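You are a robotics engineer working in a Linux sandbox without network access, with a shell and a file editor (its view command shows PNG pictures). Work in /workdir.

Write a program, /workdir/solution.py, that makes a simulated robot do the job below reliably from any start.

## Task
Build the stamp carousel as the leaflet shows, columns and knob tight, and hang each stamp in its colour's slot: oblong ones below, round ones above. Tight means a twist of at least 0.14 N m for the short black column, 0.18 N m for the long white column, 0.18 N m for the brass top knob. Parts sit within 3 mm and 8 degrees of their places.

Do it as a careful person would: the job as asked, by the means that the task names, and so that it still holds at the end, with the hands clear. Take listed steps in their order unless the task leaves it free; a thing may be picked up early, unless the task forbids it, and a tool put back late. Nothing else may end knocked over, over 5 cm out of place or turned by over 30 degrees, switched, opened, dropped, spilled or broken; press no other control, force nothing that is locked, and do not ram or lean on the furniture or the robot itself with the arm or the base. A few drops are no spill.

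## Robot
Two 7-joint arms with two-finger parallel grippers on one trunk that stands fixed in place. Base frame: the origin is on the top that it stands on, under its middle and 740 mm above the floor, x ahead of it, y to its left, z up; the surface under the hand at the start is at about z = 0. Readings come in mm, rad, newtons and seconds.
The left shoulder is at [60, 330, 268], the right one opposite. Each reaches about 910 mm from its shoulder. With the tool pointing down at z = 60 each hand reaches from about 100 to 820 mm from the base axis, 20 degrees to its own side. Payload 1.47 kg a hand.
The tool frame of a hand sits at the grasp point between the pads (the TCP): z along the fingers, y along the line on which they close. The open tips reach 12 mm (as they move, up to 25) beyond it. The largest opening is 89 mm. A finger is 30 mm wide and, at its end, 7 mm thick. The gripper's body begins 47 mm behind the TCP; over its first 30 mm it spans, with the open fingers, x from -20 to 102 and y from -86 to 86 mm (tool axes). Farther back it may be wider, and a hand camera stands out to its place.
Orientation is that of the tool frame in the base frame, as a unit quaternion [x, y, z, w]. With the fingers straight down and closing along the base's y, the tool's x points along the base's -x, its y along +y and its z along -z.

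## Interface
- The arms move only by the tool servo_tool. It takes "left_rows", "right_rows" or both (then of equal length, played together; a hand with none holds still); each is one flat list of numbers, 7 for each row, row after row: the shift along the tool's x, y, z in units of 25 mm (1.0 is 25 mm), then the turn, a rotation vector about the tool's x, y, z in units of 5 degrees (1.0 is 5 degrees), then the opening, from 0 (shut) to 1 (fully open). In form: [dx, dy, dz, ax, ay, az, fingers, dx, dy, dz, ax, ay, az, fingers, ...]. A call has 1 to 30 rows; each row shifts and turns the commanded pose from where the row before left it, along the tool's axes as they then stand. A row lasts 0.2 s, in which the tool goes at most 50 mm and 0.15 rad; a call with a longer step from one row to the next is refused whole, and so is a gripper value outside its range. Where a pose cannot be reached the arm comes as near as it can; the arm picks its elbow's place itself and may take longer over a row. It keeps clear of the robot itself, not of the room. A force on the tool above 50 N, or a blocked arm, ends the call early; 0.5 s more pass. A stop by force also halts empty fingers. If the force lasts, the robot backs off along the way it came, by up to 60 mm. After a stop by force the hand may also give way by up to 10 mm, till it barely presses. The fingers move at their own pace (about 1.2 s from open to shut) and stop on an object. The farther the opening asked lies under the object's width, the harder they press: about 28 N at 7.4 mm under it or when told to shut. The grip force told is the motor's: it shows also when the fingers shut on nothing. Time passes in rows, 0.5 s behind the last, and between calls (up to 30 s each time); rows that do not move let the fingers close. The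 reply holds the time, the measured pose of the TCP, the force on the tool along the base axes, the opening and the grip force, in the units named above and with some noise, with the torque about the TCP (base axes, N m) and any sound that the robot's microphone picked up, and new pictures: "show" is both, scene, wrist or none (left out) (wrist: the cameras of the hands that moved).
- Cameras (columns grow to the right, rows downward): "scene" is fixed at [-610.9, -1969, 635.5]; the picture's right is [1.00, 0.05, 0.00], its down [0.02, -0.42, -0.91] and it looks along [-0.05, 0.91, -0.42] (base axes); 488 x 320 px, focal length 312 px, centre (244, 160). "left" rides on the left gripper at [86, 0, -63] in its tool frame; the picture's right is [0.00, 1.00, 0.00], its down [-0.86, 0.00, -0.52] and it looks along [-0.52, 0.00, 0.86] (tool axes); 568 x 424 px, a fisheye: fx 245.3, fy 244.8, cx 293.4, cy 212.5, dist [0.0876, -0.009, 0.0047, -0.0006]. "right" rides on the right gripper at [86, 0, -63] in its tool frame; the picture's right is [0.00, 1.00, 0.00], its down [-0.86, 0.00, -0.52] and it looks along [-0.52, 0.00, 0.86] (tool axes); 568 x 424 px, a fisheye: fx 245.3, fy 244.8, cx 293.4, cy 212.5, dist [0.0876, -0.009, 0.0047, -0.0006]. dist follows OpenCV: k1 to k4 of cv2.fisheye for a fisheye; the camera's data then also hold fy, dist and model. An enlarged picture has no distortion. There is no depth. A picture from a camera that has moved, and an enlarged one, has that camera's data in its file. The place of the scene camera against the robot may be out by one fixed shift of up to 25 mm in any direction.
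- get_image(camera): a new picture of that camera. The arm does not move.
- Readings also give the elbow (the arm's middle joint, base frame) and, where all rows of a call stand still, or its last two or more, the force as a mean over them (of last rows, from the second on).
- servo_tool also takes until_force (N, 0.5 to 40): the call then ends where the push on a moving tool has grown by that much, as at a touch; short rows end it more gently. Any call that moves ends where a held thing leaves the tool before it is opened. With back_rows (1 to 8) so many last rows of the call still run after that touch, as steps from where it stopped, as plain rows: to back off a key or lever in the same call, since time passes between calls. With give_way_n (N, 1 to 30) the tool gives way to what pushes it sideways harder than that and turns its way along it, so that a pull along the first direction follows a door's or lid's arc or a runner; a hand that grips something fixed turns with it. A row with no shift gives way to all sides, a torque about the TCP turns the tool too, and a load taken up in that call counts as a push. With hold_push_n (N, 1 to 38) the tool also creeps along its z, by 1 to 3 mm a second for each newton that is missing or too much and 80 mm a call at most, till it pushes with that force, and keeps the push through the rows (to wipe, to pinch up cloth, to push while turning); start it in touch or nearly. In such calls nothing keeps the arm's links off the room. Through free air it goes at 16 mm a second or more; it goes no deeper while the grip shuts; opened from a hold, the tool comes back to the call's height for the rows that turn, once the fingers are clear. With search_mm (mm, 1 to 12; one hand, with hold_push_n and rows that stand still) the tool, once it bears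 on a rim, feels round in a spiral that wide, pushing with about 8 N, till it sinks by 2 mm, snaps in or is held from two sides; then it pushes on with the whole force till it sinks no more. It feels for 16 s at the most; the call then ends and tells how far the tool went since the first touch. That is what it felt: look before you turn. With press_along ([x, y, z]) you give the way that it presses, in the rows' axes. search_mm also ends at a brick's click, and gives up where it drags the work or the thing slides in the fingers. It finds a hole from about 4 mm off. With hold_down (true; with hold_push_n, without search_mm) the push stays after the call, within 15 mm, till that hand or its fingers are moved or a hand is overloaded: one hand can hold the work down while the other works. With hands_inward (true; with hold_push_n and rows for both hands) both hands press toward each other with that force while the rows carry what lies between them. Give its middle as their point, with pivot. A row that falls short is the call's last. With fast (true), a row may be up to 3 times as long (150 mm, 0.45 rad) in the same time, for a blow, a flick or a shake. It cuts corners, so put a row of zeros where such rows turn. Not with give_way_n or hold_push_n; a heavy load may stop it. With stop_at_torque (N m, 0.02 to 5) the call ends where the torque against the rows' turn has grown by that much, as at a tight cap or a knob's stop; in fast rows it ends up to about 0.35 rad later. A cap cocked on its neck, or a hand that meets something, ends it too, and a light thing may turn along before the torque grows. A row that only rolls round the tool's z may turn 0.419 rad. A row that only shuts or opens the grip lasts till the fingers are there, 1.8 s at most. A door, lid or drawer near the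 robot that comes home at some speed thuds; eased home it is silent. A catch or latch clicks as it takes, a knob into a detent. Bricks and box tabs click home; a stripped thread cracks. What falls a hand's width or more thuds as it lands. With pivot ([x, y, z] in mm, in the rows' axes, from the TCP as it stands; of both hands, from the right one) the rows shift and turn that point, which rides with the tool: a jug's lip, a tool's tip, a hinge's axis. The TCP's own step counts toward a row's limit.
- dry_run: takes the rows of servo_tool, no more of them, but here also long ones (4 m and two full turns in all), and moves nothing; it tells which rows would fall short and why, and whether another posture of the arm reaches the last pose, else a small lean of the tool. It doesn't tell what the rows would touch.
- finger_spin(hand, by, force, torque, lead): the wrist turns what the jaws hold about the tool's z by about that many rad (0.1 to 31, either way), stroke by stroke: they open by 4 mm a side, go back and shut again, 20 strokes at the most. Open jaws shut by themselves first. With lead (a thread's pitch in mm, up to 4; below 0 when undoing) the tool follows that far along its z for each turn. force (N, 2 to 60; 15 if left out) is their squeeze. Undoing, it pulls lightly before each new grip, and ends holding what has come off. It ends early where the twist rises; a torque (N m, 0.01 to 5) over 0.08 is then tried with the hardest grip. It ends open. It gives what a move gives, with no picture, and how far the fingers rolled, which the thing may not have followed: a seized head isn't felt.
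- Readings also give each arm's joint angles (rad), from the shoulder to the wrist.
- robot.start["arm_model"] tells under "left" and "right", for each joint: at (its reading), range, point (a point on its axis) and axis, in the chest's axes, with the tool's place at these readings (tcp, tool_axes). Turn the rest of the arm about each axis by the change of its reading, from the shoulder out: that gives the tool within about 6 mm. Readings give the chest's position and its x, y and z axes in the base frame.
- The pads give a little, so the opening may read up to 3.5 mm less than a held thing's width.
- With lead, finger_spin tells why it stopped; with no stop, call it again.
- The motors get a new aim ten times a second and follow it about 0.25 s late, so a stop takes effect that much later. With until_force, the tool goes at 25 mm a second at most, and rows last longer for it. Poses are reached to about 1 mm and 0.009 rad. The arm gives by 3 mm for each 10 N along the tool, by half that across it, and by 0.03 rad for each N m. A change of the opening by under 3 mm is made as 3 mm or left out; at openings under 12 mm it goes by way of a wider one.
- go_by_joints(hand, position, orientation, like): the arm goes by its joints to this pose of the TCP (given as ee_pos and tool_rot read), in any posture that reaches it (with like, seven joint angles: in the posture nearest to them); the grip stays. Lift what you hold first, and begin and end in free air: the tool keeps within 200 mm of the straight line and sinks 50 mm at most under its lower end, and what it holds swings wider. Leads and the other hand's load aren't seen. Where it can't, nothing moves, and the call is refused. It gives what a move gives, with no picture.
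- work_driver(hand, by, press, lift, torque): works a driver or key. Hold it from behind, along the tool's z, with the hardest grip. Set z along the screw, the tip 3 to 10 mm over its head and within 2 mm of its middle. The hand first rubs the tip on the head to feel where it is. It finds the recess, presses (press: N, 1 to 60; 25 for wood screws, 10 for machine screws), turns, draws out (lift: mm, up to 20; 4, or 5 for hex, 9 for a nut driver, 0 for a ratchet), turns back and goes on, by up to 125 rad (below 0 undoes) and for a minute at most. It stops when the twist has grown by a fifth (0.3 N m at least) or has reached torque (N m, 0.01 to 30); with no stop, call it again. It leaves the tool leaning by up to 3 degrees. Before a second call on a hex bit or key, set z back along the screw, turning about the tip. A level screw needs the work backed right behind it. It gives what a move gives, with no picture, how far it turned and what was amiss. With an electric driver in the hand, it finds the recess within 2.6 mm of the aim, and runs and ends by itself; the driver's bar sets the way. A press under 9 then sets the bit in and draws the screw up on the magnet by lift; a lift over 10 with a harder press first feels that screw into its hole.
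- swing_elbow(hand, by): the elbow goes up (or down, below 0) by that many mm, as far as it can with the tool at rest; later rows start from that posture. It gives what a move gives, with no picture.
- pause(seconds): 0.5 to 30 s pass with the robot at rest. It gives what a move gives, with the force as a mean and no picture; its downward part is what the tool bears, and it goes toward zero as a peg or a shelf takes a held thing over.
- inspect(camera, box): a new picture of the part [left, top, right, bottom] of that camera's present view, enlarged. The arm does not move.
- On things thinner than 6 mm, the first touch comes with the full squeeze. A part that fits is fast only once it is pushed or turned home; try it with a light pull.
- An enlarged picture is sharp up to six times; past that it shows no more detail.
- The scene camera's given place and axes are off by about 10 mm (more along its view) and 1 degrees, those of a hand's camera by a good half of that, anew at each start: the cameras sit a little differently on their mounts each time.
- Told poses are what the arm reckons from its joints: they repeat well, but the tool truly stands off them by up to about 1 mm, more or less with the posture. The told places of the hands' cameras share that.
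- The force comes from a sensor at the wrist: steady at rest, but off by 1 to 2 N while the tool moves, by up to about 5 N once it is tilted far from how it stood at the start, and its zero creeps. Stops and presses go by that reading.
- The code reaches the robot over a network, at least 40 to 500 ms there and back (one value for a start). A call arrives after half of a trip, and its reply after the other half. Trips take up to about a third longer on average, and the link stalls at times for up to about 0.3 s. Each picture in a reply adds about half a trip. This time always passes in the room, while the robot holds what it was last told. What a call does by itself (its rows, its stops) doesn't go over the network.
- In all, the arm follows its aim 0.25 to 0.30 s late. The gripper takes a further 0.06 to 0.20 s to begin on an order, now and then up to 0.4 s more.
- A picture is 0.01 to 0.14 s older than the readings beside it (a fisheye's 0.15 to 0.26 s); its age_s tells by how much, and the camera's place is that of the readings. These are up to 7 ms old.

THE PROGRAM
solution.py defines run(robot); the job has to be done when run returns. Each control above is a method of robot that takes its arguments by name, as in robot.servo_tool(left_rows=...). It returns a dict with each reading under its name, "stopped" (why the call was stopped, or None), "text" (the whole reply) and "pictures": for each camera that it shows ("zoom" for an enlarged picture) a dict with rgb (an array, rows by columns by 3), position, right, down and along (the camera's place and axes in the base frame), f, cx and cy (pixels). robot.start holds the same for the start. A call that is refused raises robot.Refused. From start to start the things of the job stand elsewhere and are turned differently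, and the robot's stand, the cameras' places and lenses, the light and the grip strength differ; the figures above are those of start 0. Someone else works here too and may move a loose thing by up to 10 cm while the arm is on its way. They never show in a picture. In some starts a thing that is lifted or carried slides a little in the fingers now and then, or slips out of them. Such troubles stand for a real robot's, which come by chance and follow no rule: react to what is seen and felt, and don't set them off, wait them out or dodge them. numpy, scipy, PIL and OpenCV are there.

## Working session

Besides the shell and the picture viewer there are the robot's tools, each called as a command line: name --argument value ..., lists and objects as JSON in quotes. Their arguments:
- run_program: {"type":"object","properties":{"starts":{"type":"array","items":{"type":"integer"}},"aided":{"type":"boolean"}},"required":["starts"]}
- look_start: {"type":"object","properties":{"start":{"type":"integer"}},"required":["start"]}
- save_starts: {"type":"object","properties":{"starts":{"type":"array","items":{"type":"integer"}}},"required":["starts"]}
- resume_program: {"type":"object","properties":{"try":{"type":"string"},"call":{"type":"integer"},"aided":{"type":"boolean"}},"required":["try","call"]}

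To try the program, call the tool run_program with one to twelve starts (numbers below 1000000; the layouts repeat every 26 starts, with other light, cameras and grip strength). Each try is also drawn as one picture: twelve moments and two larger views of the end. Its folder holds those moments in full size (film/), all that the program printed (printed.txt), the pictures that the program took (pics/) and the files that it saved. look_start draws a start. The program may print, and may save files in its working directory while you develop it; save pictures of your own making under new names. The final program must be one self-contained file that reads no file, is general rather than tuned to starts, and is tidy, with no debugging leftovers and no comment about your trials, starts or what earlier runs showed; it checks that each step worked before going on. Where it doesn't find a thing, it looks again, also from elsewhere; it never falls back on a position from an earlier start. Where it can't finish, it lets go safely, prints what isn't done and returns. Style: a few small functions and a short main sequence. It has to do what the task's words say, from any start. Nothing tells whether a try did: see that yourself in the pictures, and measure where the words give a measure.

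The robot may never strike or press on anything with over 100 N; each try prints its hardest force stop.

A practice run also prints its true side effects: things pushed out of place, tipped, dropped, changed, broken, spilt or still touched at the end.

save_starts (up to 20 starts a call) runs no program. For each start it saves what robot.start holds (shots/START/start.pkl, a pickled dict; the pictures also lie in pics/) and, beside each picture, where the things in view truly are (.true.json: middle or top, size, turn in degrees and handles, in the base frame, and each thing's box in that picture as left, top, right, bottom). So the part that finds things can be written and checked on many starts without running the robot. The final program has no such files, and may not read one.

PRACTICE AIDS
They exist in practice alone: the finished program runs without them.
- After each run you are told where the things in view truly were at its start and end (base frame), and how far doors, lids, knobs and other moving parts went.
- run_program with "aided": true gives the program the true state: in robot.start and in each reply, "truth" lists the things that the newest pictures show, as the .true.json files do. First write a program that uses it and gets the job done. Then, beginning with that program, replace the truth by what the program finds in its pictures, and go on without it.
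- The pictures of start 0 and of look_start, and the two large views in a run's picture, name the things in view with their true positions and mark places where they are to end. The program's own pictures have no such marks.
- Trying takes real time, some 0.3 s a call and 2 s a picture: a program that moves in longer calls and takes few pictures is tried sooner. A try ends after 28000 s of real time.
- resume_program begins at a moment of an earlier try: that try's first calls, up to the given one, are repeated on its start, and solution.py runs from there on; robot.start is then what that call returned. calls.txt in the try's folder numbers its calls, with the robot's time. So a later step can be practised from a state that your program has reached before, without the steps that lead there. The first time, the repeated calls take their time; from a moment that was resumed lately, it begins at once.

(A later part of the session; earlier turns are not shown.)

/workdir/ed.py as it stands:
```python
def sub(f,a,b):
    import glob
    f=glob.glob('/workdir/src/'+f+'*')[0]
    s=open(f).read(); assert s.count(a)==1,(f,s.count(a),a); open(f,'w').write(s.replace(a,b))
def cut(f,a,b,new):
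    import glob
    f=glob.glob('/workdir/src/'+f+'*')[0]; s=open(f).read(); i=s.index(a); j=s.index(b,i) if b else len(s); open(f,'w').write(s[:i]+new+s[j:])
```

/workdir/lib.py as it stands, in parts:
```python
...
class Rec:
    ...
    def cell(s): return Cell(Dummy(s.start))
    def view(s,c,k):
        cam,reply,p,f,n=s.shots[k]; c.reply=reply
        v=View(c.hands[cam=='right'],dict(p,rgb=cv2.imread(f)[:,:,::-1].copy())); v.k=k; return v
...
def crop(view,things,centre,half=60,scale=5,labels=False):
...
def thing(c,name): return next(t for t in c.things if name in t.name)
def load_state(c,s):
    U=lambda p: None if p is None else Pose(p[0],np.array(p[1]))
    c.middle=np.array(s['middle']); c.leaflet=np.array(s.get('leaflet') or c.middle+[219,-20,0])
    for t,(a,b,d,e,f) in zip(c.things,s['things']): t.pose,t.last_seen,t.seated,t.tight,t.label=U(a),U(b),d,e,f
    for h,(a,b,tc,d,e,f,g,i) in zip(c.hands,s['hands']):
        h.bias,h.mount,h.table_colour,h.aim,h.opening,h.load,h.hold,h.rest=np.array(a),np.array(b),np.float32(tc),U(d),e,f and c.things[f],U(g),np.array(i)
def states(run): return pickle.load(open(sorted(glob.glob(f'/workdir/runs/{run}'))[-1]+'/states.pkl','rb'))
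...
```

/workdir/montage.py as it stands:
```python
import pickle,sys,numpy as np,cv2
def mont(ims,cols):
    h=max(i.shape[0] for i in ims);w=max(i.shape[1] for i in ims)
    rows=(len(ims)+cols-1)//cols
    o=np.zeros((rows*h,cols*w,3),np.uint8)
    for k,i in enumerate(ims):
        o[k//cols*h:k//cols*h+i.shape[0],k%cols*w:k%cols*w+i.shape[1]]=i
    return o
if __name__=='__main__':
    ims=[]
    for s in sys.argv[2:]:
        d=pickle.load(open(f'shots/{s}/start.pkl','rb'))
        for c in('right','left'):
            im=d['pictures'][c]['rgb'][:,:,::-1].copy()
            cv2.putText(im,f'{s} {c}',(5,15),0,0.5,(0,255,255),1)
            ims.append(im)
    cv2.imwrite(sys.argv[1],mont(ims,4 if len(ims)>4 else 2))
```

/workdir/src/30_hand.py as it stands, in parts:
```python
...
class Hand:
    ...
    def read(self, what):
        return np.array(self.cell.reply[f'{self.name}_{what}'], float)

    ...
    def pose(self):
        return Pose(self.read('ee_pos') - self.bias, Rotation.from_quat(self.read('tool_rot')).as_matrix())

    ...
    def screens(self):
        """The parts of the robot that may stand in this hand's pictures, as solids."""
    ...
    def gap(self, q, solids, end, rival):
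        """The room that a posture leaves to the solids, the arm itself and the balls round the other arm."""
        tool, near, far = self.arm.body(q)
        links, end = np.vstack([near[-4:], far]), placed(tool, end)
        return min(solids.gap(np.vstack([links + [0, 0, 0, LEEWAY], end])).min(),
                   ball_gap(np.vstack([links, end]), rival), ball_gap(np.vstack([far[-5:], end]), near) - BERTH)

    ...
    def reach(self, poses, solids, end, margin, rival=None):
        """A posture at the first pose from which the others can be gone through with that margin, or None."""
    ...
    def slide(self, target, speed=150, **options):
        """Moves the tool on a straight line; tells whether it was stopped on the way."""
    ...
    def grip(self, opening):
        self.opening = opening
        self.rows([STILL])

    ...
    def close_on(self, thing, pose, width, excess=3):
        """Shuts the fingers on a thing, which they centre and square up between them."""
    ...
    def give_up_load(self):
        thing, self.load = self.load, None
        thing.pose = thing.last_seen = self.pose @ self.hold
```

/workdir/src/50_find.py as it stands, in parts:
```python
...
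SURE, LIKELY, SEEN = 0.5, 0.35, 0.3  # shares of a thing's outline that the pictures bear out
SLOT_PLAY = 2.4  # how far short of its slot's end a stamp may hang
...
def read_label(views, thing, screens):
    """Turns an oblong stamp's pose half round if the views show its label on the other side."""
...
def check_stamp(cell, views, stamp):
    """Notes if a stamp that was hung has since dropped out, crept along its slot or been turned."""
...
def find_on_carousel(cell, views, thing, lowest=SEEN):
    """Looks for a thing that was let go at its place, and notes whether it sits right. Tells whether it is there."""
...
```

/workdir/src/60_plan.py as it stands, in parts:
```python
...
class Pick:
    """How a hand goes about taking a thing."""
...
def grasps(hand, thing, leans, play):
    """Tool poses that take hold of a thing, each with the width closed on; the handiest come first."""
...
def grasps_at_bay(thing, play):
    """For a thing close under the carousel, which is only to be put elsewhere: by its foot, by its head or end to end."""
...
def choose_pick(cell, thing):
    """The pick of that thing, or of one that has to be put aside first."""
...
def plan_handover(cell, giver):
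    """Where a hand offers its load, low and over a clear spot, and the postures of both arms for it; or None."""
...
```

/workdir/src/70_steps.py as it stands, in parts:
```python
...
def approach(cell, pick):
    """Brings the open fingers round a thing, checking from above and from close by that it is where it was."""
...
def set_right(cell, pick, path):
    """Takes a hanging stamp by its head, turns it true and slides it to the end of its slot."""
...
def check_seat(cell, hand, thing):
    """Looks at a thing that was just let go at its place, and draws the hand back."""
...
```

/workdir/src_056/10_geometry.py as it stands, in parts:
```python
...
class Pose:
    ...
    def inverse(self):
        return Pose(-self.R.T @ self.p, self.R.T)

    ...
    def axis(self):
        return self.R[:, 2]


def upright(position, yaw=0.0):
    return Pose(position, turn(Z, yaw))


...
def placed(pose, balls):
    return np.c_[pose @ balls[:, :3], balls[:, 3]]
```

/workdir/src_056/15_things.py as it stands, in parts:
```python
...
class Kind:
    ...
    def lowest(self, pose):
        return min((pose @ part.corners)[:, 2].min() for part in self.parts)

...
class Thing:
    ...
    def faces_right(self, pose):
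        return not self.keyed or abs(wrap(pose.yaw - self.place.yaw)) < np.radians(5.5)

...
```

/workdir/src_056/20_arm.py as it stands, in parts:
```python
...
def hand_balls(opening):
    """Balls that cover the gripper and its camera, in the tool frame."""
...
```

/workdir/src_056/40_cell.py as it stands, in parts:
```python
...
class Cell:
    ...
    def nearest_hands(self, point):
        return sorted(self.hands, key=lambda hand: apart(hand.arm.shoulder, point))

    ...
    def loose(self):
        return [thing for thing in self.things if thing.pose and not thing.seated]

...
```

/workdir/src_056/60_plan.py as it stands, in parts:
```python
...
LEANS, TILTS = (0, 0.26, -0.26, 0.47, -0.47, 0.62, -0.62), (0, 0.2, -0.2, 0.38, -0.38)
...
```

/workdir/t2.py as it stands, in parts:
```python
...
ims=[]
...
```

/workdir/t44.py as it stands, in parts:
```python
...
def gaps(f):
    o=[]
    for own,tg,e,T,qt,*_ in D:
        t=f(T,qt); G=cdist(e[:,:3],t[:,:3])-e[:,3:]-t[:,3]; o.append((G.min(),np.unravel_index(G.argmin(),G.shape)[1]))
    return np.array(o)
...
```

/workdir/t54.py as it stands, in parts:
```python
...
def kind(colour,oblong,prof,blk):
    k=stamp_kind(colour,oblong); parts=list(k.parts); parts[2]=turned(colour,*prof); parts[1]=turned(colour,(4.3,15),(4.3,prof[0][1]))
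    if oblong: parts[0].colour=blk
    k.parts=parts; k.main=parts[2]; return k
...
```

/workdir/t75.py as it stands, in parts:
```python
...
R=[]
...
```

```bash
cd /workdir; cat > /tmp/e8.py <<'EOF'
from ed import sub,cut
cut('50','''    off = place.inverse() @ pose
    if quality > SURE and (off.p[0]''','def find_on_carousel(','''    if quality > SURE:
        stamp.pose, stamp.label = upright([*pose.p[:2], place.p[2]], pose.yaw), 2
        read_label(views, stamp, screens)
        stamp.seated = (place.inverse() @ pose).p[0] < SLOT_PLAY and stamp.faces_right(stamp.pose)


''')
cut('60','def plan_set_right(','def plan_handover(','''def turned_about(pose, point, angle):
    return upright(point, angle) @ (pose - point)


def plan_set_right(cell, stamp):
    """How to take a stamp that hangs askew or short of its slot's end, and how far it can then be turned; or None."""
    place, off, solids = stamp.place, stamp.place.inverse() @ stamp.pose, cell.solids(stamp, stamp.support)
    if not stamp.hangs or (np.abs(off.p) > [12, 3, 2]).any():
        return None
    spins = -off.yaw * np.array([1, 0.5, 0.25]) if stamp.keyed else [0]
    for spin, margin, hand in product(spins, (6, 2), cell.nearest_hands(place.p)):
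        for tool, width in grasps(hand, stamp, LEANS, 5):
            pick = Pick(hand, stamp, tool + (1.5 - off.p[2]) * Z, width, 5)
            turns = [turned_about(pick.tool(), stamp.pose.p, share * spin) for share in (0, 0.5, 1)]
            way = [pick.tool(1), *turns, turns[-1] - off.p[0] * place.R[:, 0]]
            pick.posture = hand.reach(way, solids, hand_balls(pick.opening), margin)
            if pick.posture is not None:
                return pick, spin
    return None


''')
cut('70','def set_right(','def check_seat(','''def set_right(cell, pick, spin):
    """Takes a hanging stamp by its head, turns it true and slides it to the end of its slot."""
    hand, stamp, out = pick.hand, pick.thing, pick.thing.place.R[:, 0]
    approach(cell, pick)
    neck, short = stamp.pose.p + out, max(0, (stamp.pose.p - stamp.place.p) @ out)
    hand.close_on(stamp, stamp.pose, pick.width)
    tool = hand.pose + out + Z
    if not any(hand.slide(turned_about(tool, neck, spin * k / 4), speed=10, until_force=6) for k in range(5)):
        hand.slide(hand.aim - (short + 4) * out, speed=6, until_force=2.5)
    hand.slide(hand.pose + 0.7 * out - Z)
    hand.give_up_load()
    hand.grip(pick.opening)
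    check_seat(cell, hand, stamp)


''')
sub('60','''def turned_about(pose, point, angle):
    return upright(point, angle) @ (pose - point)


''','')
sub('10','''def apart(a, b):''','''def turned_about(pose, point, angle):
    """The pose after a turn about the vertical through the point."""
    return upright(point, angle) @ (pose - point)


def apart(a, b):''')
sub('50','''    middle = pose @ thing.kind.main.middle
    return upright(middle, angle) @ (pose - middle)
''','''    return turned_about(pose, pose @ thing.kind.main.middle, angle)
''')
sub('70','hand.slide(upright(disc.place.p, spin) @ (hand.pose - disc.place.p))','hand.slide(turned_about(hand.pose, disc.place.p, spin))')
EOF
PYTHONPATH=. python3 /tmp/e8.py; cat > t100.py <<'EOF'
# label evidence and yaw in the views of check_all
from lib import *
import sys
for run in sys.argv[1:]:
    r=Rec(run); L=open(r.dir+'/log.txt').read().split('\n'); S=states(run); n=0
    for i,l in enumerate(L):
        if l[:1].isdigit(): n=int(l.split()[0])
        if l.startswith('# == check_all'):
            k,v=next((k,v) for k,v in S.items() if not isinstance(k,int) and k[0]>n and v[2].endswith('stamp'))
            c=r.cell(); load_state(c,v[7]); vs=[r.view(c,j) for j in range(len(r.shots)) if n<r.shots[j][4]<=k[0]]; o=[]
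            for t in c.things:
                if t.hangs and t.pose.p[0]<1000:
                    check_stamp(c,vs,t); off=t.pose and t.place.inverse()@t.pose
                    o.append(t.name[:3]+(' lost' if not off else ' %.1f'%off.p[0]+(' %.0f° %.0f'%(np.degrees(off.yaw),t.label) if t.keyed else ''))+'!'*(not t.seated))
            print(run,n,len(vs),'|'.join(o))
EOF
timeout 500 python3 t100.py 056_start263 057_start279; grep -n "no hand gets\|black round stamp is not" runs/057_start279/log.txt | head -0; awk '/# STATE/{n=$3} /no hand gets|black round stamp is not/{k=$0; if(!(k in s)){s[k]=1; print n,$0}}' runs/057_start279/log.txt
```

```text
056_start263 22 12 red 0.9 -0° 2|ora 1.1 58° 5!|yel 0.8 -0° 2|gre 0.8 -2° 5|tea -0.0 -1° 2|blu 0.5 0° 2|pur 0.8 0° 2|bla 0.9 -2° 5|red 0.9|whi 0.4|gre 1.0|yel 1.3|blu 0.6|bla 1.3
056_start263 86 12 red 1.2 -1° 2|ora 1.5 -3° 5|yel 1.1 -0° 2|gre 0.9 -1° 5|tea -0.1 -2° 2|blu 0.4 0° 2|pur 0.7 -0° 2|bla 0.7 -2° 5|red 1.0|whi 0.5|gre 1.1|yel 1.1|blu 0.9|bla 1.4
057_start279 1585 15 red 1.1 -1° 8|ora 1.6 16° 6!|yel 1.0 -1° 6|gre 0.6 -12° 11!|tea 0.3 175° 4!|blu 0.6 -0° 6|pur 1.4 0° 4|bla 1.2 -1° 8|whi 1.8|gre 0.4|blu 0.6
057_start279 1857 15 red 1.0 -2° 9|ora 1.5 -1° 6|yel 0.8 -2° 6|gre 0.4 1° 11|tea 0.4 175° 5!|blu 1.4 -1° 6|pur 2.2 -1° 4|bla 1.5 -0° 8|whi 1.6|gre 0.6|blu 0.5
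618 # !! Trying again: no hand gets at the black oblong stamp.
842 # !! Trying again: no hand gets at the red round stamp.
1175 # !! Trying again: no hand gets at the yellow round stamp.
1444 # !! Trying again: the black round stamp is not where it was.
```

```bash
cd /workdir; cat > t101.py <<'EOF'
from lib import *
run='057_start279'; n=1585; r=Rec(run); S=states(run)
k,v=next((k,v) for k,v in S.items() if not isinstance(k,int) and k[0]>n and v[2].endswith('stamp'))
c=r.cell(); load_state(c,v[7]); vs=[r.view(c,j) for j in range(len(r.shots)) if n<r.shots[j][4]<=k[0]]
t=thing(c,'teal'); ims=[]; p=t.pose
for v in vs:
    t.pose=p; t.label=100; read_label([v],t,c.screens(t))
    if t.label!=100: print(v.k,v.hand.name,v.eye-c.base.pose.p,t.label-100); ims.append(crop(v,[(t,p)],p.p,50,4,True))
while len(ims)%2: ims.append(ims[0]*0)
cv2.imwrite('v/a.png',np.vstack([np.hstack(ims[k:k+2]) for k in range(0,len(ims),2)]))
EOF
python3 t101.py
```

```text
362 left [159.3 172.3 169.3] -1.6518518518518448
363 left [-68.6 275.5 169.5] -1.5037037037037067
368 right [162.4 169.9 184.8] -1.6518518518518448
369 right [-66.7 273.9 184.3] -1.5128393528070205
```

View /workdir/v/a.png

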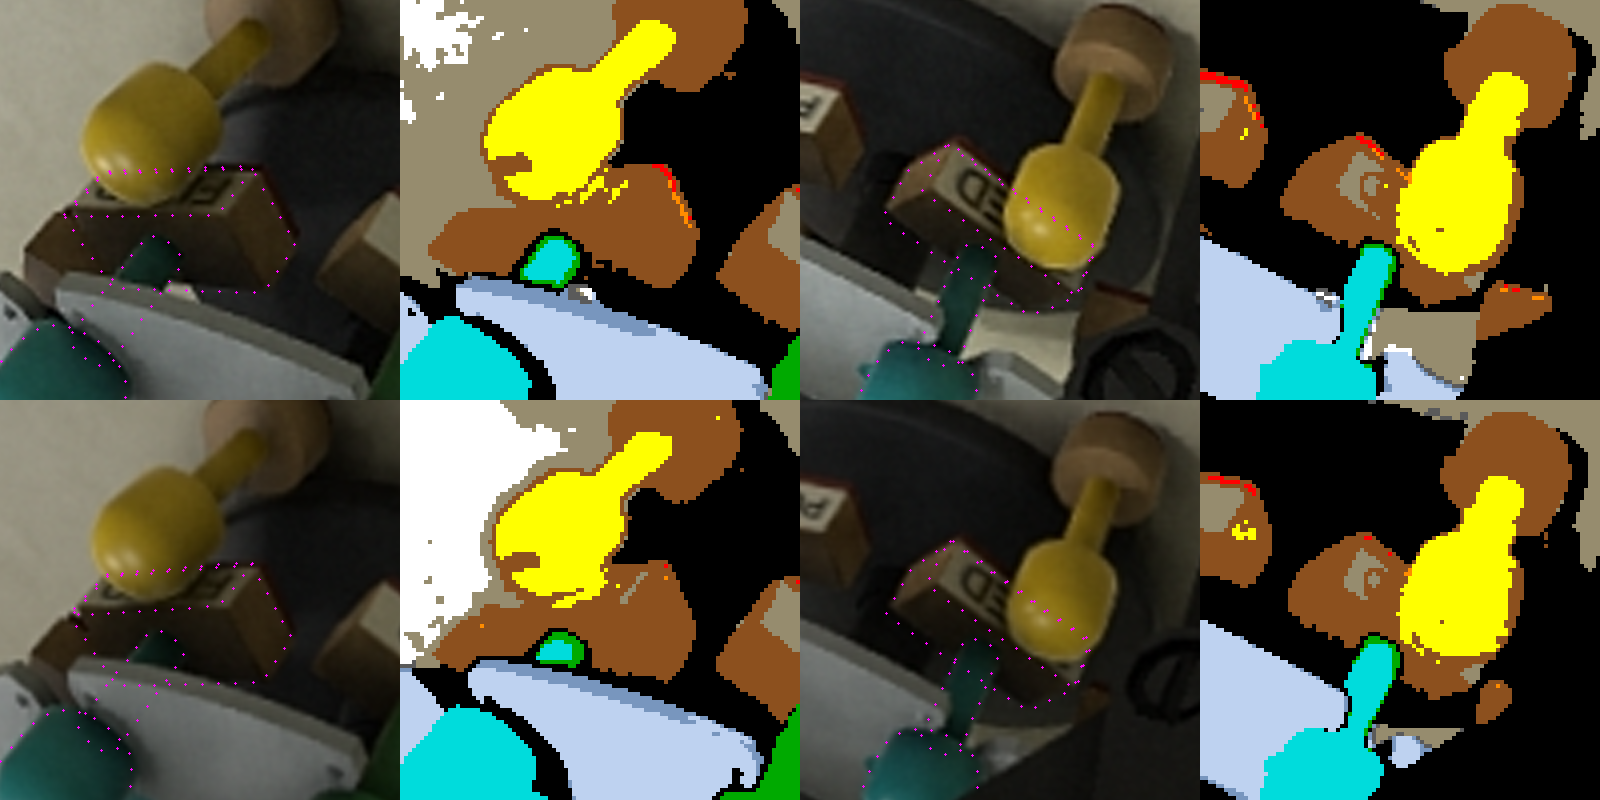

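```bash
cd /workdir; head -3 runs/057_start279/calls.txt | cut -c1-150; tail -2 runs/057_start279/calls.txt | cut -c1-150; wc -l runs/057_start279/calls.txt; sed -n '70,100p' body.py; cat > t102.py <<'EOF'
from lib import *
run='057_start279'; r=Rec(run); S=states(run)
for n,name in((618,'black oblong'),(842,'red round'),(1175,'yellow round')):
    c=r.cell(); load_state(c,S[n]); c.reply=[x[2] for x in r.rec if not isinstance(x[2],str) and 'left_ee_pos' in x[2]][0]; t=thing(c,name); t0=time.time()
    p=choose_pick(c,t); print(n,p.thing.name,p.hand.name,p.width,p.opening,np.arccos(-p.tool().axis[2]).round(2),p.hold.p,p.hold.axis,round(time.time()-t0))
EOF
python3 t102.py
```

```text
1 1.7 s go_by_joints
2 2.8 s pause
3 2.8 s get_image
2139 4031.1 s get_image
2140 4045.4 s go_by_joints
2140 runs/057_start279/calls.txt
    if STATES:
        STATE,START=STATES[min(STATES,key=lambda k:np.abs(np.r_[r.get('t',0),r['left_ee_pos'],r['right_ee_pos']]-k).sum())]
        robot.start=dict(START,**robot.start)
    globals()['ROBOT']=robot=Logged(robot)
    _hook(robot)
    if STATE: globals()['survey']=lambda cell:undump(cell,STATE)
    try: _run(robot)
    except SystemExit: pass
    except Exception as e: robot.note(_tb.format_exc()); _b.print('CRASH',repr(e)[:200])
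    finally: robot.close(); _pickle.dump(_states,open('states.pkl','wb'))Traceback (most recent call last):
  File "/workdir/t102.py", line 5, in <module>
    p=choose_pick(c,t); print(n,p.thing.name,p.hand.name,p.width,p.opening,np.arccos(-p.tool().axis[2]).round(2),p.hold.p,p.hold.axis,round(time.time()-t0))
  File "<string>", line 1626, in choose_pick
lib.Trouble: no hand gets at the black oblong stamp
```

```bash
cd /workdir; cat > t102.py <<'EOF'
from lib import *
run='057_start279'; r=Rec(run); S=states(run)
for n,name in((618,'black oblong'),(842,'red round'),(1175,'yellow round')):
    c=r.cell(); load_state(c,S[n]); t=thing(c,name); t0=time.time()
    print(t.pose.p,t.pose.R.round(2).tolist(),'lowest',t.kind.lowest(t.pose),[(o.name,o.pose.p.round().tolist()) for o in c.loose() if o is not t and apart(o.pose.p,t.pose.p)<150])
    try: p=choose_pick(c,t); print(n,p.thing.name,p.hand.name,p.width,p.opening,np.arccos(-p.tool().axis[2]).round(2),p.hold.p,p.hold.axis,round(time.time()-t0))
    except Trouble:
        t.pose=t.last_seen; sol=c.solids(t); G=list(grasps_at_bay(t,4)); gaps=[sol.gap(placed(g,hand_balls(round(w+8)))).min() for g,w in G]
        print(len(G),[(round(gaps[k]),round(G[k][1]),G[k][0].axis.round(1).tolist()) for k in np.argsort(gaps)[::-1][:6]])
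EOF
python3 t102.py
```

```text
[249.  -24.1   7.6] [[-0.0, -0.02, -1.0], [0.03, -1.0, 0.02], [-1.0, -0.03, 0.0]] lowest -3.180374422622341 []
0 []
[313.8 -31.4   0. ] [[1.0, 0.0, 0.0], [0.0, 1.0, 0.0], [0.0, 0.0, 1.0]] lowest 0.0 []
144 [(0, 22, [0.0, 0.8, -0.5]), (-2, 22, [0.0, 0.7, -0.7]), (-3, 22, [-0.0, 0.6, -0.8]), (-4, 22, [-0.0, 0.3, -0.9]), (-4, 22, [0.2, 0.8, -0.5]), (-5, 22, [-0.2, 0.8, -0.5])]
[323.7 156.7   0. ] [[1.0, 0.0, 0.0], [0.0, 1.0, 0.0], [0.0, 0.0, 1.0]] lowest 0.0 []
144 [(-2, 22, [0.0, -0.8, -0.5]), (-3, 22, [0.0, -0.7, -0.7]), (-4, 22, [-0.2, -0.8, -0.5]), (-4, 22, [-0.2, -0.7, -0.7]), (-4, 22, [-0.0, -0.6, -0.8]), (-4, 22, [-0.1, -0.5, -0.8])]
```

```bash
cd /workdir; wc -l src/*; cat t102.py; cat src/60_plan*
```

```text
    12 src/00_head.py
   149 src/10_geometry.py
   152 src/15_things.py
   103 src/20_arm.py
   258 src/25_vision.py
   252 src/30_hand.py
    91 src/40_cell.py
   464 src/50_find.py
   283 src/60_plan.py
   256 src/70_steps.py
    77 src/80_main.py
  2097 total
from lib import *
run='057_start279'; r=Rec(run); S=states(run)
for n,name in((618,'black oblong'),(842,'red round'),(1175,'yellow round')):
    c=r.cell(); load_state(c,S[n]); t=thing(c,name); t0=time.time()
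    print(t.pose.p,t.pose.R.round(2).tolist(),'lowest',t.kind.lowest(t.pose),[(o.name,o.pose.p.round().tolist()) for o in c.loose() if o is not t and apart(o.pose.p,t.pose.p)<150])
    try: p=choose_pick(c,t); print(n,p.thing.name,p.hand.name,p.width,p.opening,np.arccos(-p.tool().axis[2]).round(2),p.hold.p,p.hold.axis,round(time.time()-t0))
    except Trouble:
        t.pose=t.last_seen; sol=c.solids(t); G=list(grasps_at_bay(t,4)); gaps=[sol.gap(placed(g,hand_balls(round(w+8)))).min() for g,w in G]
        print(len(G),[(round(gaps[k]),round(G[k][1]),G[k][0].axis.round(1).tolist()) for k in np.argsort(gaps)[::-1][:6]])
# ---------------------------------------------------------------- planning

ANGLES = np.radians(sorted(range(-165, 181, 15), key=abs))
EIGHTHS = np.radians([0, 45, -45, 90, -90, 135, -135])
LEANS, TILTS = (0, 0.26, -0.26, 0.47, -0.47, 0.62, -0.62), (0, 0.2, -0.2, 0.38, -0.38)
STEEP_LEANS = 0.35, -0.35, 0.6, -0.6, 0.8, 1.0  # leaning farther the other way, the camera would meet the table
CARRY = 85  # the height at which fingers and loads pass over the things on the table
# What a grasp is asked for, in turn: the margin with which it leads on to the seat, if it has to; its leans, its own
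# margin and the play beside each finger.
ANY_GRASP = [(None, LEANS[:1], 12, 9), (None, LEANS[:1], 6, 6), (None, LEANS[1:], 6, 6), (None, LEANS, 2, 4)]
DIRECT_GRASP = [(8, LEANS[:1], 12, 9), (8, LEANS[:1], 6, 6), (8, LEANS[1:], 6, 6), (2, LEANS, 6, 6)]
BEST_GRASP = [*DIRECT_GRASP, *ANY_GRASP[:3], (2, LEANS, 2, 4), ANY_GRASP[3]]
LAST_GRASP = [(None, STEEP_LEANS, 4, 6), (None, STEEP_LEANS, 1, 4)]


class Pick:
    """How a hand goes about taking a thing."""

    def __init__(self, hand, thing, tool, width, play):
        self.hand, self.thing, self.width, self.opening = hand, thing, width, round(width + 2 * play)
        self.hold = tool.inverse() @ thing.pose
        top = (placed(thing.pose, thing.kind.balls) @ [0, 0, 1, 1]).max()
        self.back = max(top + 20, CARRY) - (tool @ [0, 0, fingertip(width)])[2]
        self.posture = None

    def tool(self, share=0.0):
        """The tool's pose at the thing as it now lies, or that share of the way back to where it hovers."""
        return (self.thing.pose @ self.hold.inverse()).nudged([0, 0, -share * self.back])


def at_tips(point, axes, width):
    """The tool's pose when its fingertips, shut on that width, are at the point."""
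    return Pose(point, axes).nudged([0, 0, -fingertip(width)])


def grasps(hand, thing, leans, play):
    """Tool poses that take hold of a thing, each with the width closed on; the handiest come first."""
    axis = thing.pose.axis[2]
    wish = thing.pose.yaw if thing.kind.labels else bearing(thing.pose.p - hand.arm.shoulder)
    if leans is STEEP_LEANS:
        return grasps_at_bay(thing, play)
    if abs(axis) < 0.9:
        return grasps_lying(thing, leans, play)
    return grasps_standing(thing, leans, wish) if axis > 0 else grasps_upturned(thing, wish)


def grasps_standing(thing, leans, wish):
    kind = thing.kind
    for shallow, lean, angle in product((1, 0) if thing.hangs and not thing.mounted else (1,), leans, ANGLES):
        aside = shallow * 14 * np.sin(lean)  # brings the thing toward the fingers' lower corners
        point = thing.pose @ [0, 0, kind.tips + shallow * (15 - abs(aside)) * abs(np.sin(lean))]
        yield at_tips(point, down(wish + angle) @ turn(Y, lean), kind.width).nudged(aside * X), kind.width


def grasps_upturned(knob, wish):
    """By its neck from the side, to be handed over; else from above, to be put elsewhere."""
    neck = 2 * knob.kind.parts[0].half[0]
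    for yaw in wish + ANGLES:
        axes = down(yaw) @ turn(Y, 1.05)
        yield at_tips(knob.pose @ (9 * Z) + 4 * heading(yaw) + 15 * axes[:, 0], axes, neck), neck
    for yaw in wish + ANGLES:
        yield at_tips(knob.pose @ (22 * Z), down(yaw), knob.kind.width), knob.kind.width


def grasps_lying(thing, leans, play):
    kind, pose = thing.kind, thing.pose
    floor = kind.lowest(pose) + 2.5 if kind.lowest(pose) > 5 else 0  # the fingertips keep farther off the carousel
    for lean, tilt, way, at in product(leans, TILTS[:1 if kind.labels else None], (-1, 1), kind.sides):
        axes, middle = down(bearing(way * pose.axis)) @ turn(X, tilt) @ turn(Y, lean), pose @ [0, 0, at]
        width = np.ptp(kind.parts[0].corners @ pose.R.T @ axes[:, 1])
        depth = middle[2] - floor - 1.5 - (width / 2 + play + 7) * abs(np.sin(tilt)) - 15 * abs(np.sin(lean))
        if depth > 2:
            yield at_tips(middle - depth * axes[:, 2] / axes[2, 2], axes, width), width


def grasps_at_bay(thing, play):
    """For a thing close under the carousel, which is only to be put elsewhere: by its foot, by its head or end to end."""
    kind, pose = thing.kind, thing.pose
    floor, whole = max(kind.lowest(pose), 0) + 2, np.vstack([part.corners for part in kind.parts])
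    across = bearing(pose.R[:, 0] if abs(pose.axis[2]) > 0.9 else pose.axis)
    for lean, angle, corners in product(STEEP_LEANS, ANGLES, (kind.parts[0].corners, kind.main.corners, whole)):
        axes = down(across + angle) @ turn(Y, lean)
        points = pose @ corners @ axes
        middle, width = axes @ (points.min(0) + points.max(0)) / 2, np.ptp(points[:, 1])
        square = abs(wrap(angle, np.pi / 2)) < 0.1 or pose.axis[2] > 0.9 and not kind.labels
        if square and (corners is whole) == (abs(pose.axis @ axes[:, 1]) > 0.7) and width + 2 * play < FULL_OPENING:
            tip = middle + 6 * axes[:, 2]
            rise = max(0, floor + 15 * abs(np.sin(lean)) - tip[2]) / abs(np.sin(lean))
            if rise < 11:
                yield at_tips(tip + rise * np.sign(axes[2, 0]) * axes[:, 0], axes, width), width


def can_be_offered(thing, hold):
    """Whether the load is held from the side, with its top away from the camera and free for the other hand."""
    gripped_at = (hold.inverse() @ [0, 0, fingertip(thing.kind.width) - 11])[2]
    return hold.axis[0] < -0.8 and hold.axis[2] > -0.12 and gripped_at < thing.kind.tips - 11


def leads_to_seat(cell, pick, margin):
    """Whether a thing that is picked up so can be seated without being put down again."""
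    thing, hold = pick.thing, pick.hold
    case = pick.hand, thing, margin, held_well(thing, hold), *np.rint(20 * hold.R[:, 0 if thing.keyed else 2:]).flat
    if case not in cell.verdicts:
        cell.verdicts[case] = plan_seat(cell, pick.hand, thing, hold, [margin])
    return cell.verdicts[case] or can_be_offered(thing, hold)


def plan_pick(cell, thing, demands, extra=()):
    solids = Solids(cell.fixed(thing, thing.mounted and thing.support) + list(extra))
    for (onward, leans, margin, play), hand in product(demands, cell.nearest_hands(thing.pose.p)):
        for tool, width in grasps(hand, thing, leans, play):
            pick = Pick(hand, thing, tool, width, play)
            if not onward or leads_to_seat(cell, pick, onward):
                way = [pick.tool(1), pick.tool(0.5), tool, *(tool + shift for shift in way_out(cell, thing))]
                pick.posture = hand.reach(way, solids, hand_balls(pick.opening), margin)
                if pick.posture is not None:
                    return pick
    return None


def crowds(cell, thing):
    """Whether a thing stands where the stamps go in, or could not be taken once the carousel is built."""
    distance, base = apart(thing.pose.p, cell.base.pose.p), cell.base.pose
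    if thing.mounted or distance > 220:
        return False
    if thing.pose.axis[2] > 0.9 and distance < max(140, 110 + thing.kind.radius):
        return True
    return not plan_pick(cell, thing, ANY_GRASP[1:3], [(base + 78 * Z, (97, 36)), (base + 168 * Z, (68, 55))])


def choose_pick(cell, thing):
    """The pick of that thing, or of one that has to be put aside first."""
    others = sorted([other for other in cell.loose() if other is not thing and not other.mounted],
                    key=lambda other: apart(other.pose.p, thing.pose.p))
    crowding = [other for other in others if thing is not cell.things[1] and crowds(cell, other)]
    hemming = [other for other in others if apart(other.pose.p, thing.pose.p) < 130 + other.kind.radius]
    at_bay = bool(not thing.mounted and len(cell.plates()) > 1 and apart(thing.pose.p, cell.base.pose.p) < 170)
    for choice in [*crowding, thing, *hemming]:
        pick = plan_pick(cell, choice, BEST_GRASP + LAST_GRASP * at_bay if choice is thing else ANY_GRASP)
        if pick:
            if choice in hemming and choice not in crowding:
                cell.kept_clear.append((Pose(thing.pose.p), (130, 50)))
            return pick
    lose(thing)
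    raise Trouble(f'no hand gets at the {thing.name}')


def tool_for(spot, rest, hold, yaw):
    """The tool's pose, facing that way, for its load to rest so at the spot."""
    tool = rest @ hold.inverse()
    return upright(spot, yaw - tool.yaw) @ tool


def seating_tool(thing, hold, yaw):
    return thing.place @ hold.inverse() if thing.keyed else tool_for(thing.place.p, Pose(), hold, yaw)


def way_in(thing):
    """The shifts from its place by which a thing comes to it, the farthest first."""
    out = thing.place.R[:, 0]
    mouth = (26 + thing.kind.parts[0].half[0]) * out + 14 * Z
    return [mouth + 31 * Z, mouth, 14 * Z] if thing.hangs else [50 * Z]


def way_out(cell, thing):
    """The shifts by which a thing is lifted clear: off its seat, out from under a disc, or just straight up."""
    if thing.mounted:
        return way_in(thing)[::-1]
    balls, axis = placed(thing.pose, thing.kind.balls), cell.base.pose.p
    cover = max([plate.kind.radius for plate in cell.plates() if plate.pose.p[2] > balls[:, 2].max()], default=-np.inf)
    under = cover + 6 - (cdist(balls[:, :2], [axis[:2]])[:, 0] - balls[:, 3]).min()
    out = max(under, 0) * heading(bearing(balls[:, :3].mean(0) - axis))
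    return [4 * Z, 4 * Z + out, CARRY * Z + out] if under > 0 else [CARRY * Z]


def held_well(thing, hold):
    """Whether a part to be screwed on is held along its axis, and any other part well above what it will rest on."""
    if thing.twist:
        return -hold.axis[2] > np.cos(0.08)
    corners = hold.inverse() @ [(x, 0, fingertip(thing.kind.width)) for x in (-15, 15)]
    return -hold.axis[2] > 0.75 and corners[:, 2].min() > thing.kind.tips - 2.5


def plan_seat(cell, hand, thing, hold, margins=(8, 1)):
    """The posture and pose from which a hand can seat a thing that it holds so, or None."""
    if not held_well(thing, hold):
        return None
    wish = thing.place.yaw if thing.hangs else bearing(thing.place.p - hand.arm.shoulder)
    solids, end = cell.solids(thing, thing.support), hand_balls(thing.kind.width + 9)
    for margin, angle in product(margins, ANGLES[:1 if thing.keyed else None]):
        tool = seating_tool(thing, hold, wish + angle)
        way = [tool + shift for shift in way_in(thing)] + [tool]
        if thing.twist:
            way += [tool.nudged([0, 0, 0], [0, 0, roll]) for roll in (1, 2, 1, 0, -1, -2)]
        posture = hand.reach(way, solids, end, margin)
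        if posture is not None:
            return posture, way[0]
    return None


def plan_set_right(cell, stamp):
    """How to take a stamp that hangs askew or short of its slot's end, and how far it can then be turned; or None."""
    place, off, solids = stamp.place, stamp.place.inverse() @ stamp.pose, cell.solids(stamp, stamp.support)
    if not stamp.hangs or (np.abs(off.p) > [12, 3, 2]).any():
        return None
    spins = -off.yaw * np.array([1, 0.5, 0.25]) if stamp.keyed else [0]
    for spin, margin, hand in product(spins, (6, 2), cell.nearest_hands(place.p)):
        for tool, width in grasps(hand, stamp, LEANS, 5):
            pick = Pick(hand, stamp, tool + (1.5 - off.p[2]) * Z, width, 5)
            turns = [turned_about(pick.tool(), stamp.pose.p, share * spin) for share in (0, 0.5, 1)]
            way = [pick.tool(1), *turns, turns[-1] - off.p[0] * place.R[:, 0]]
            pick.posture = hand.reach(way, solids, hand_balls(pick.opening), margin)
            if pick.posture is not None:
                return pick, spin
    return None


def plan_handover(cell, giver):
    """Where a hand offers its load, low and over a clear spot, and the postures of both arms for it; or None."""
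    if not can_be_offered(giver.load, giver.hold):
        return None
    tilt = np.pi / 4 + np.arcsin(giver.hold.axis[2]) / 2  # the same for both hands
    solids, axes = cell.solids(), down(giver.side * np.pi / 2) @ turn(Y, -tilt)
    spots = np.array(list(product((250, 330, 410), range(-200, 201, 50), (170, 230, 300))))
    costs = [spot[2] + abs(spot[1]) / 4 - min(200, apart(spot, cell.base.pose.p)) for spot in spots]
    for spot in spots[np.argsort(costs)]:
        offer = Pose(spot, axes)
        first = giver.reach([offer, offer.nudged([0, 0, -60])], solids, giver.end_balls(), 25)
        if first is not None:
            tool, rival = taking_tool(giver.load, offer @ giver.hold), giver.berth(first, hand_balls(26)) - [0, 0, 0, 23]
            second = giver.other.reach([tool.nudged([0, 0, -75]), tool], solids, hand_balls(46), 25, rival)
            if second is not None:
                return offer, first, second
    return None


def taking_tool(thing, pose):
    return at_tips(pose @ [0, 0, thing.kind.tips], frame(-pose.axis, X), thing.kind.width)


def free_spots(cell, hand, radius, enough):
    """Spots on the table, at least 40 mm apart; roomy ones that both arms reach come first."""
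    spots = cell.middle + np.mgrid[-175:176:25, -500:501:25, 0:1].reshape(3, -1).T
    taken = Solids(cell.fixed()[1:] + cell.kept_clear + [(cell.base.pose, (135, 50))])
    room = taken.gap(np.c_[spots + 8 * Z, np.full(len(spots), radius)])
    reaches = cdist(spots[:, :2], [other.arm.shoulder[:2] for other in cell.hands])
    costs = (4 * (np.abs(reaches - 445) - 175).clip(0).sum(1) - 6 * room.clip(None, enough)
             + np.linalg.norm(spots - hand.pose.p, axis=1) / 4 + RANDOM.uniform(0, 40, len(spots)))
    while room.max() > 8:
        spot = spots[np.argmin(np.where(room > 8, costs, np.inf))]
        room[np.linalg.norm(spots - spot, axis=1) < 40] = 0
        yield spot


def ways_down(cell, hand):
    """Postures above, and the tool's poses at, spots where a hand can put its load down standing or as it lay."""
    kind, standing = hand.load.kind, hand.hold.axis[2] < -0.75
    lay = hand.load.last_seen
    rest = Pose() if standing else lay - [*(lay @ [0, 0, kind.height / 2])[:2], kind.lowest(lay)]
    solids, end = cell.solids(), np.vstack([hand_balls(round(hand.width + 14)), hand.end_balls()])
    for spot in free_spots(cell, hand, *((kind.radius, 50) if standing else (kind.height / 2, 100))):
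        for angle in EIGHTHS:
            tool = tool_for(spot, rest, hand.hold, bearing(spot - hand.arm.shoulder) + angle)
            posture = hand.reach([tool + CARRY * Z, tool + CARRY / 2 * Z, tool + 2 * Z], solids, end, 8)
            if posture is not None:
                yield posture, tool
                if standing:
                    break


def plan_set_down(cell, hand):
    """A way to put the load down, if possible so that it can be taken straight to its seat from there."""
    thing, ways = hand.load, list(islice(ways_down(cell, hand), 40))
    for posture, tool in ways if thing.support.seated else ():
        thing.pose = tool @ hand.hold
        pick, thing.pose = plan_pick(cell, thing, DIRECT_GRASP[1:]), None
        if pick:
            return posture, tool
    if not ways:
        raise Trouble(f'there is no room to put the {thing.name} down')
    return ways[0]
```

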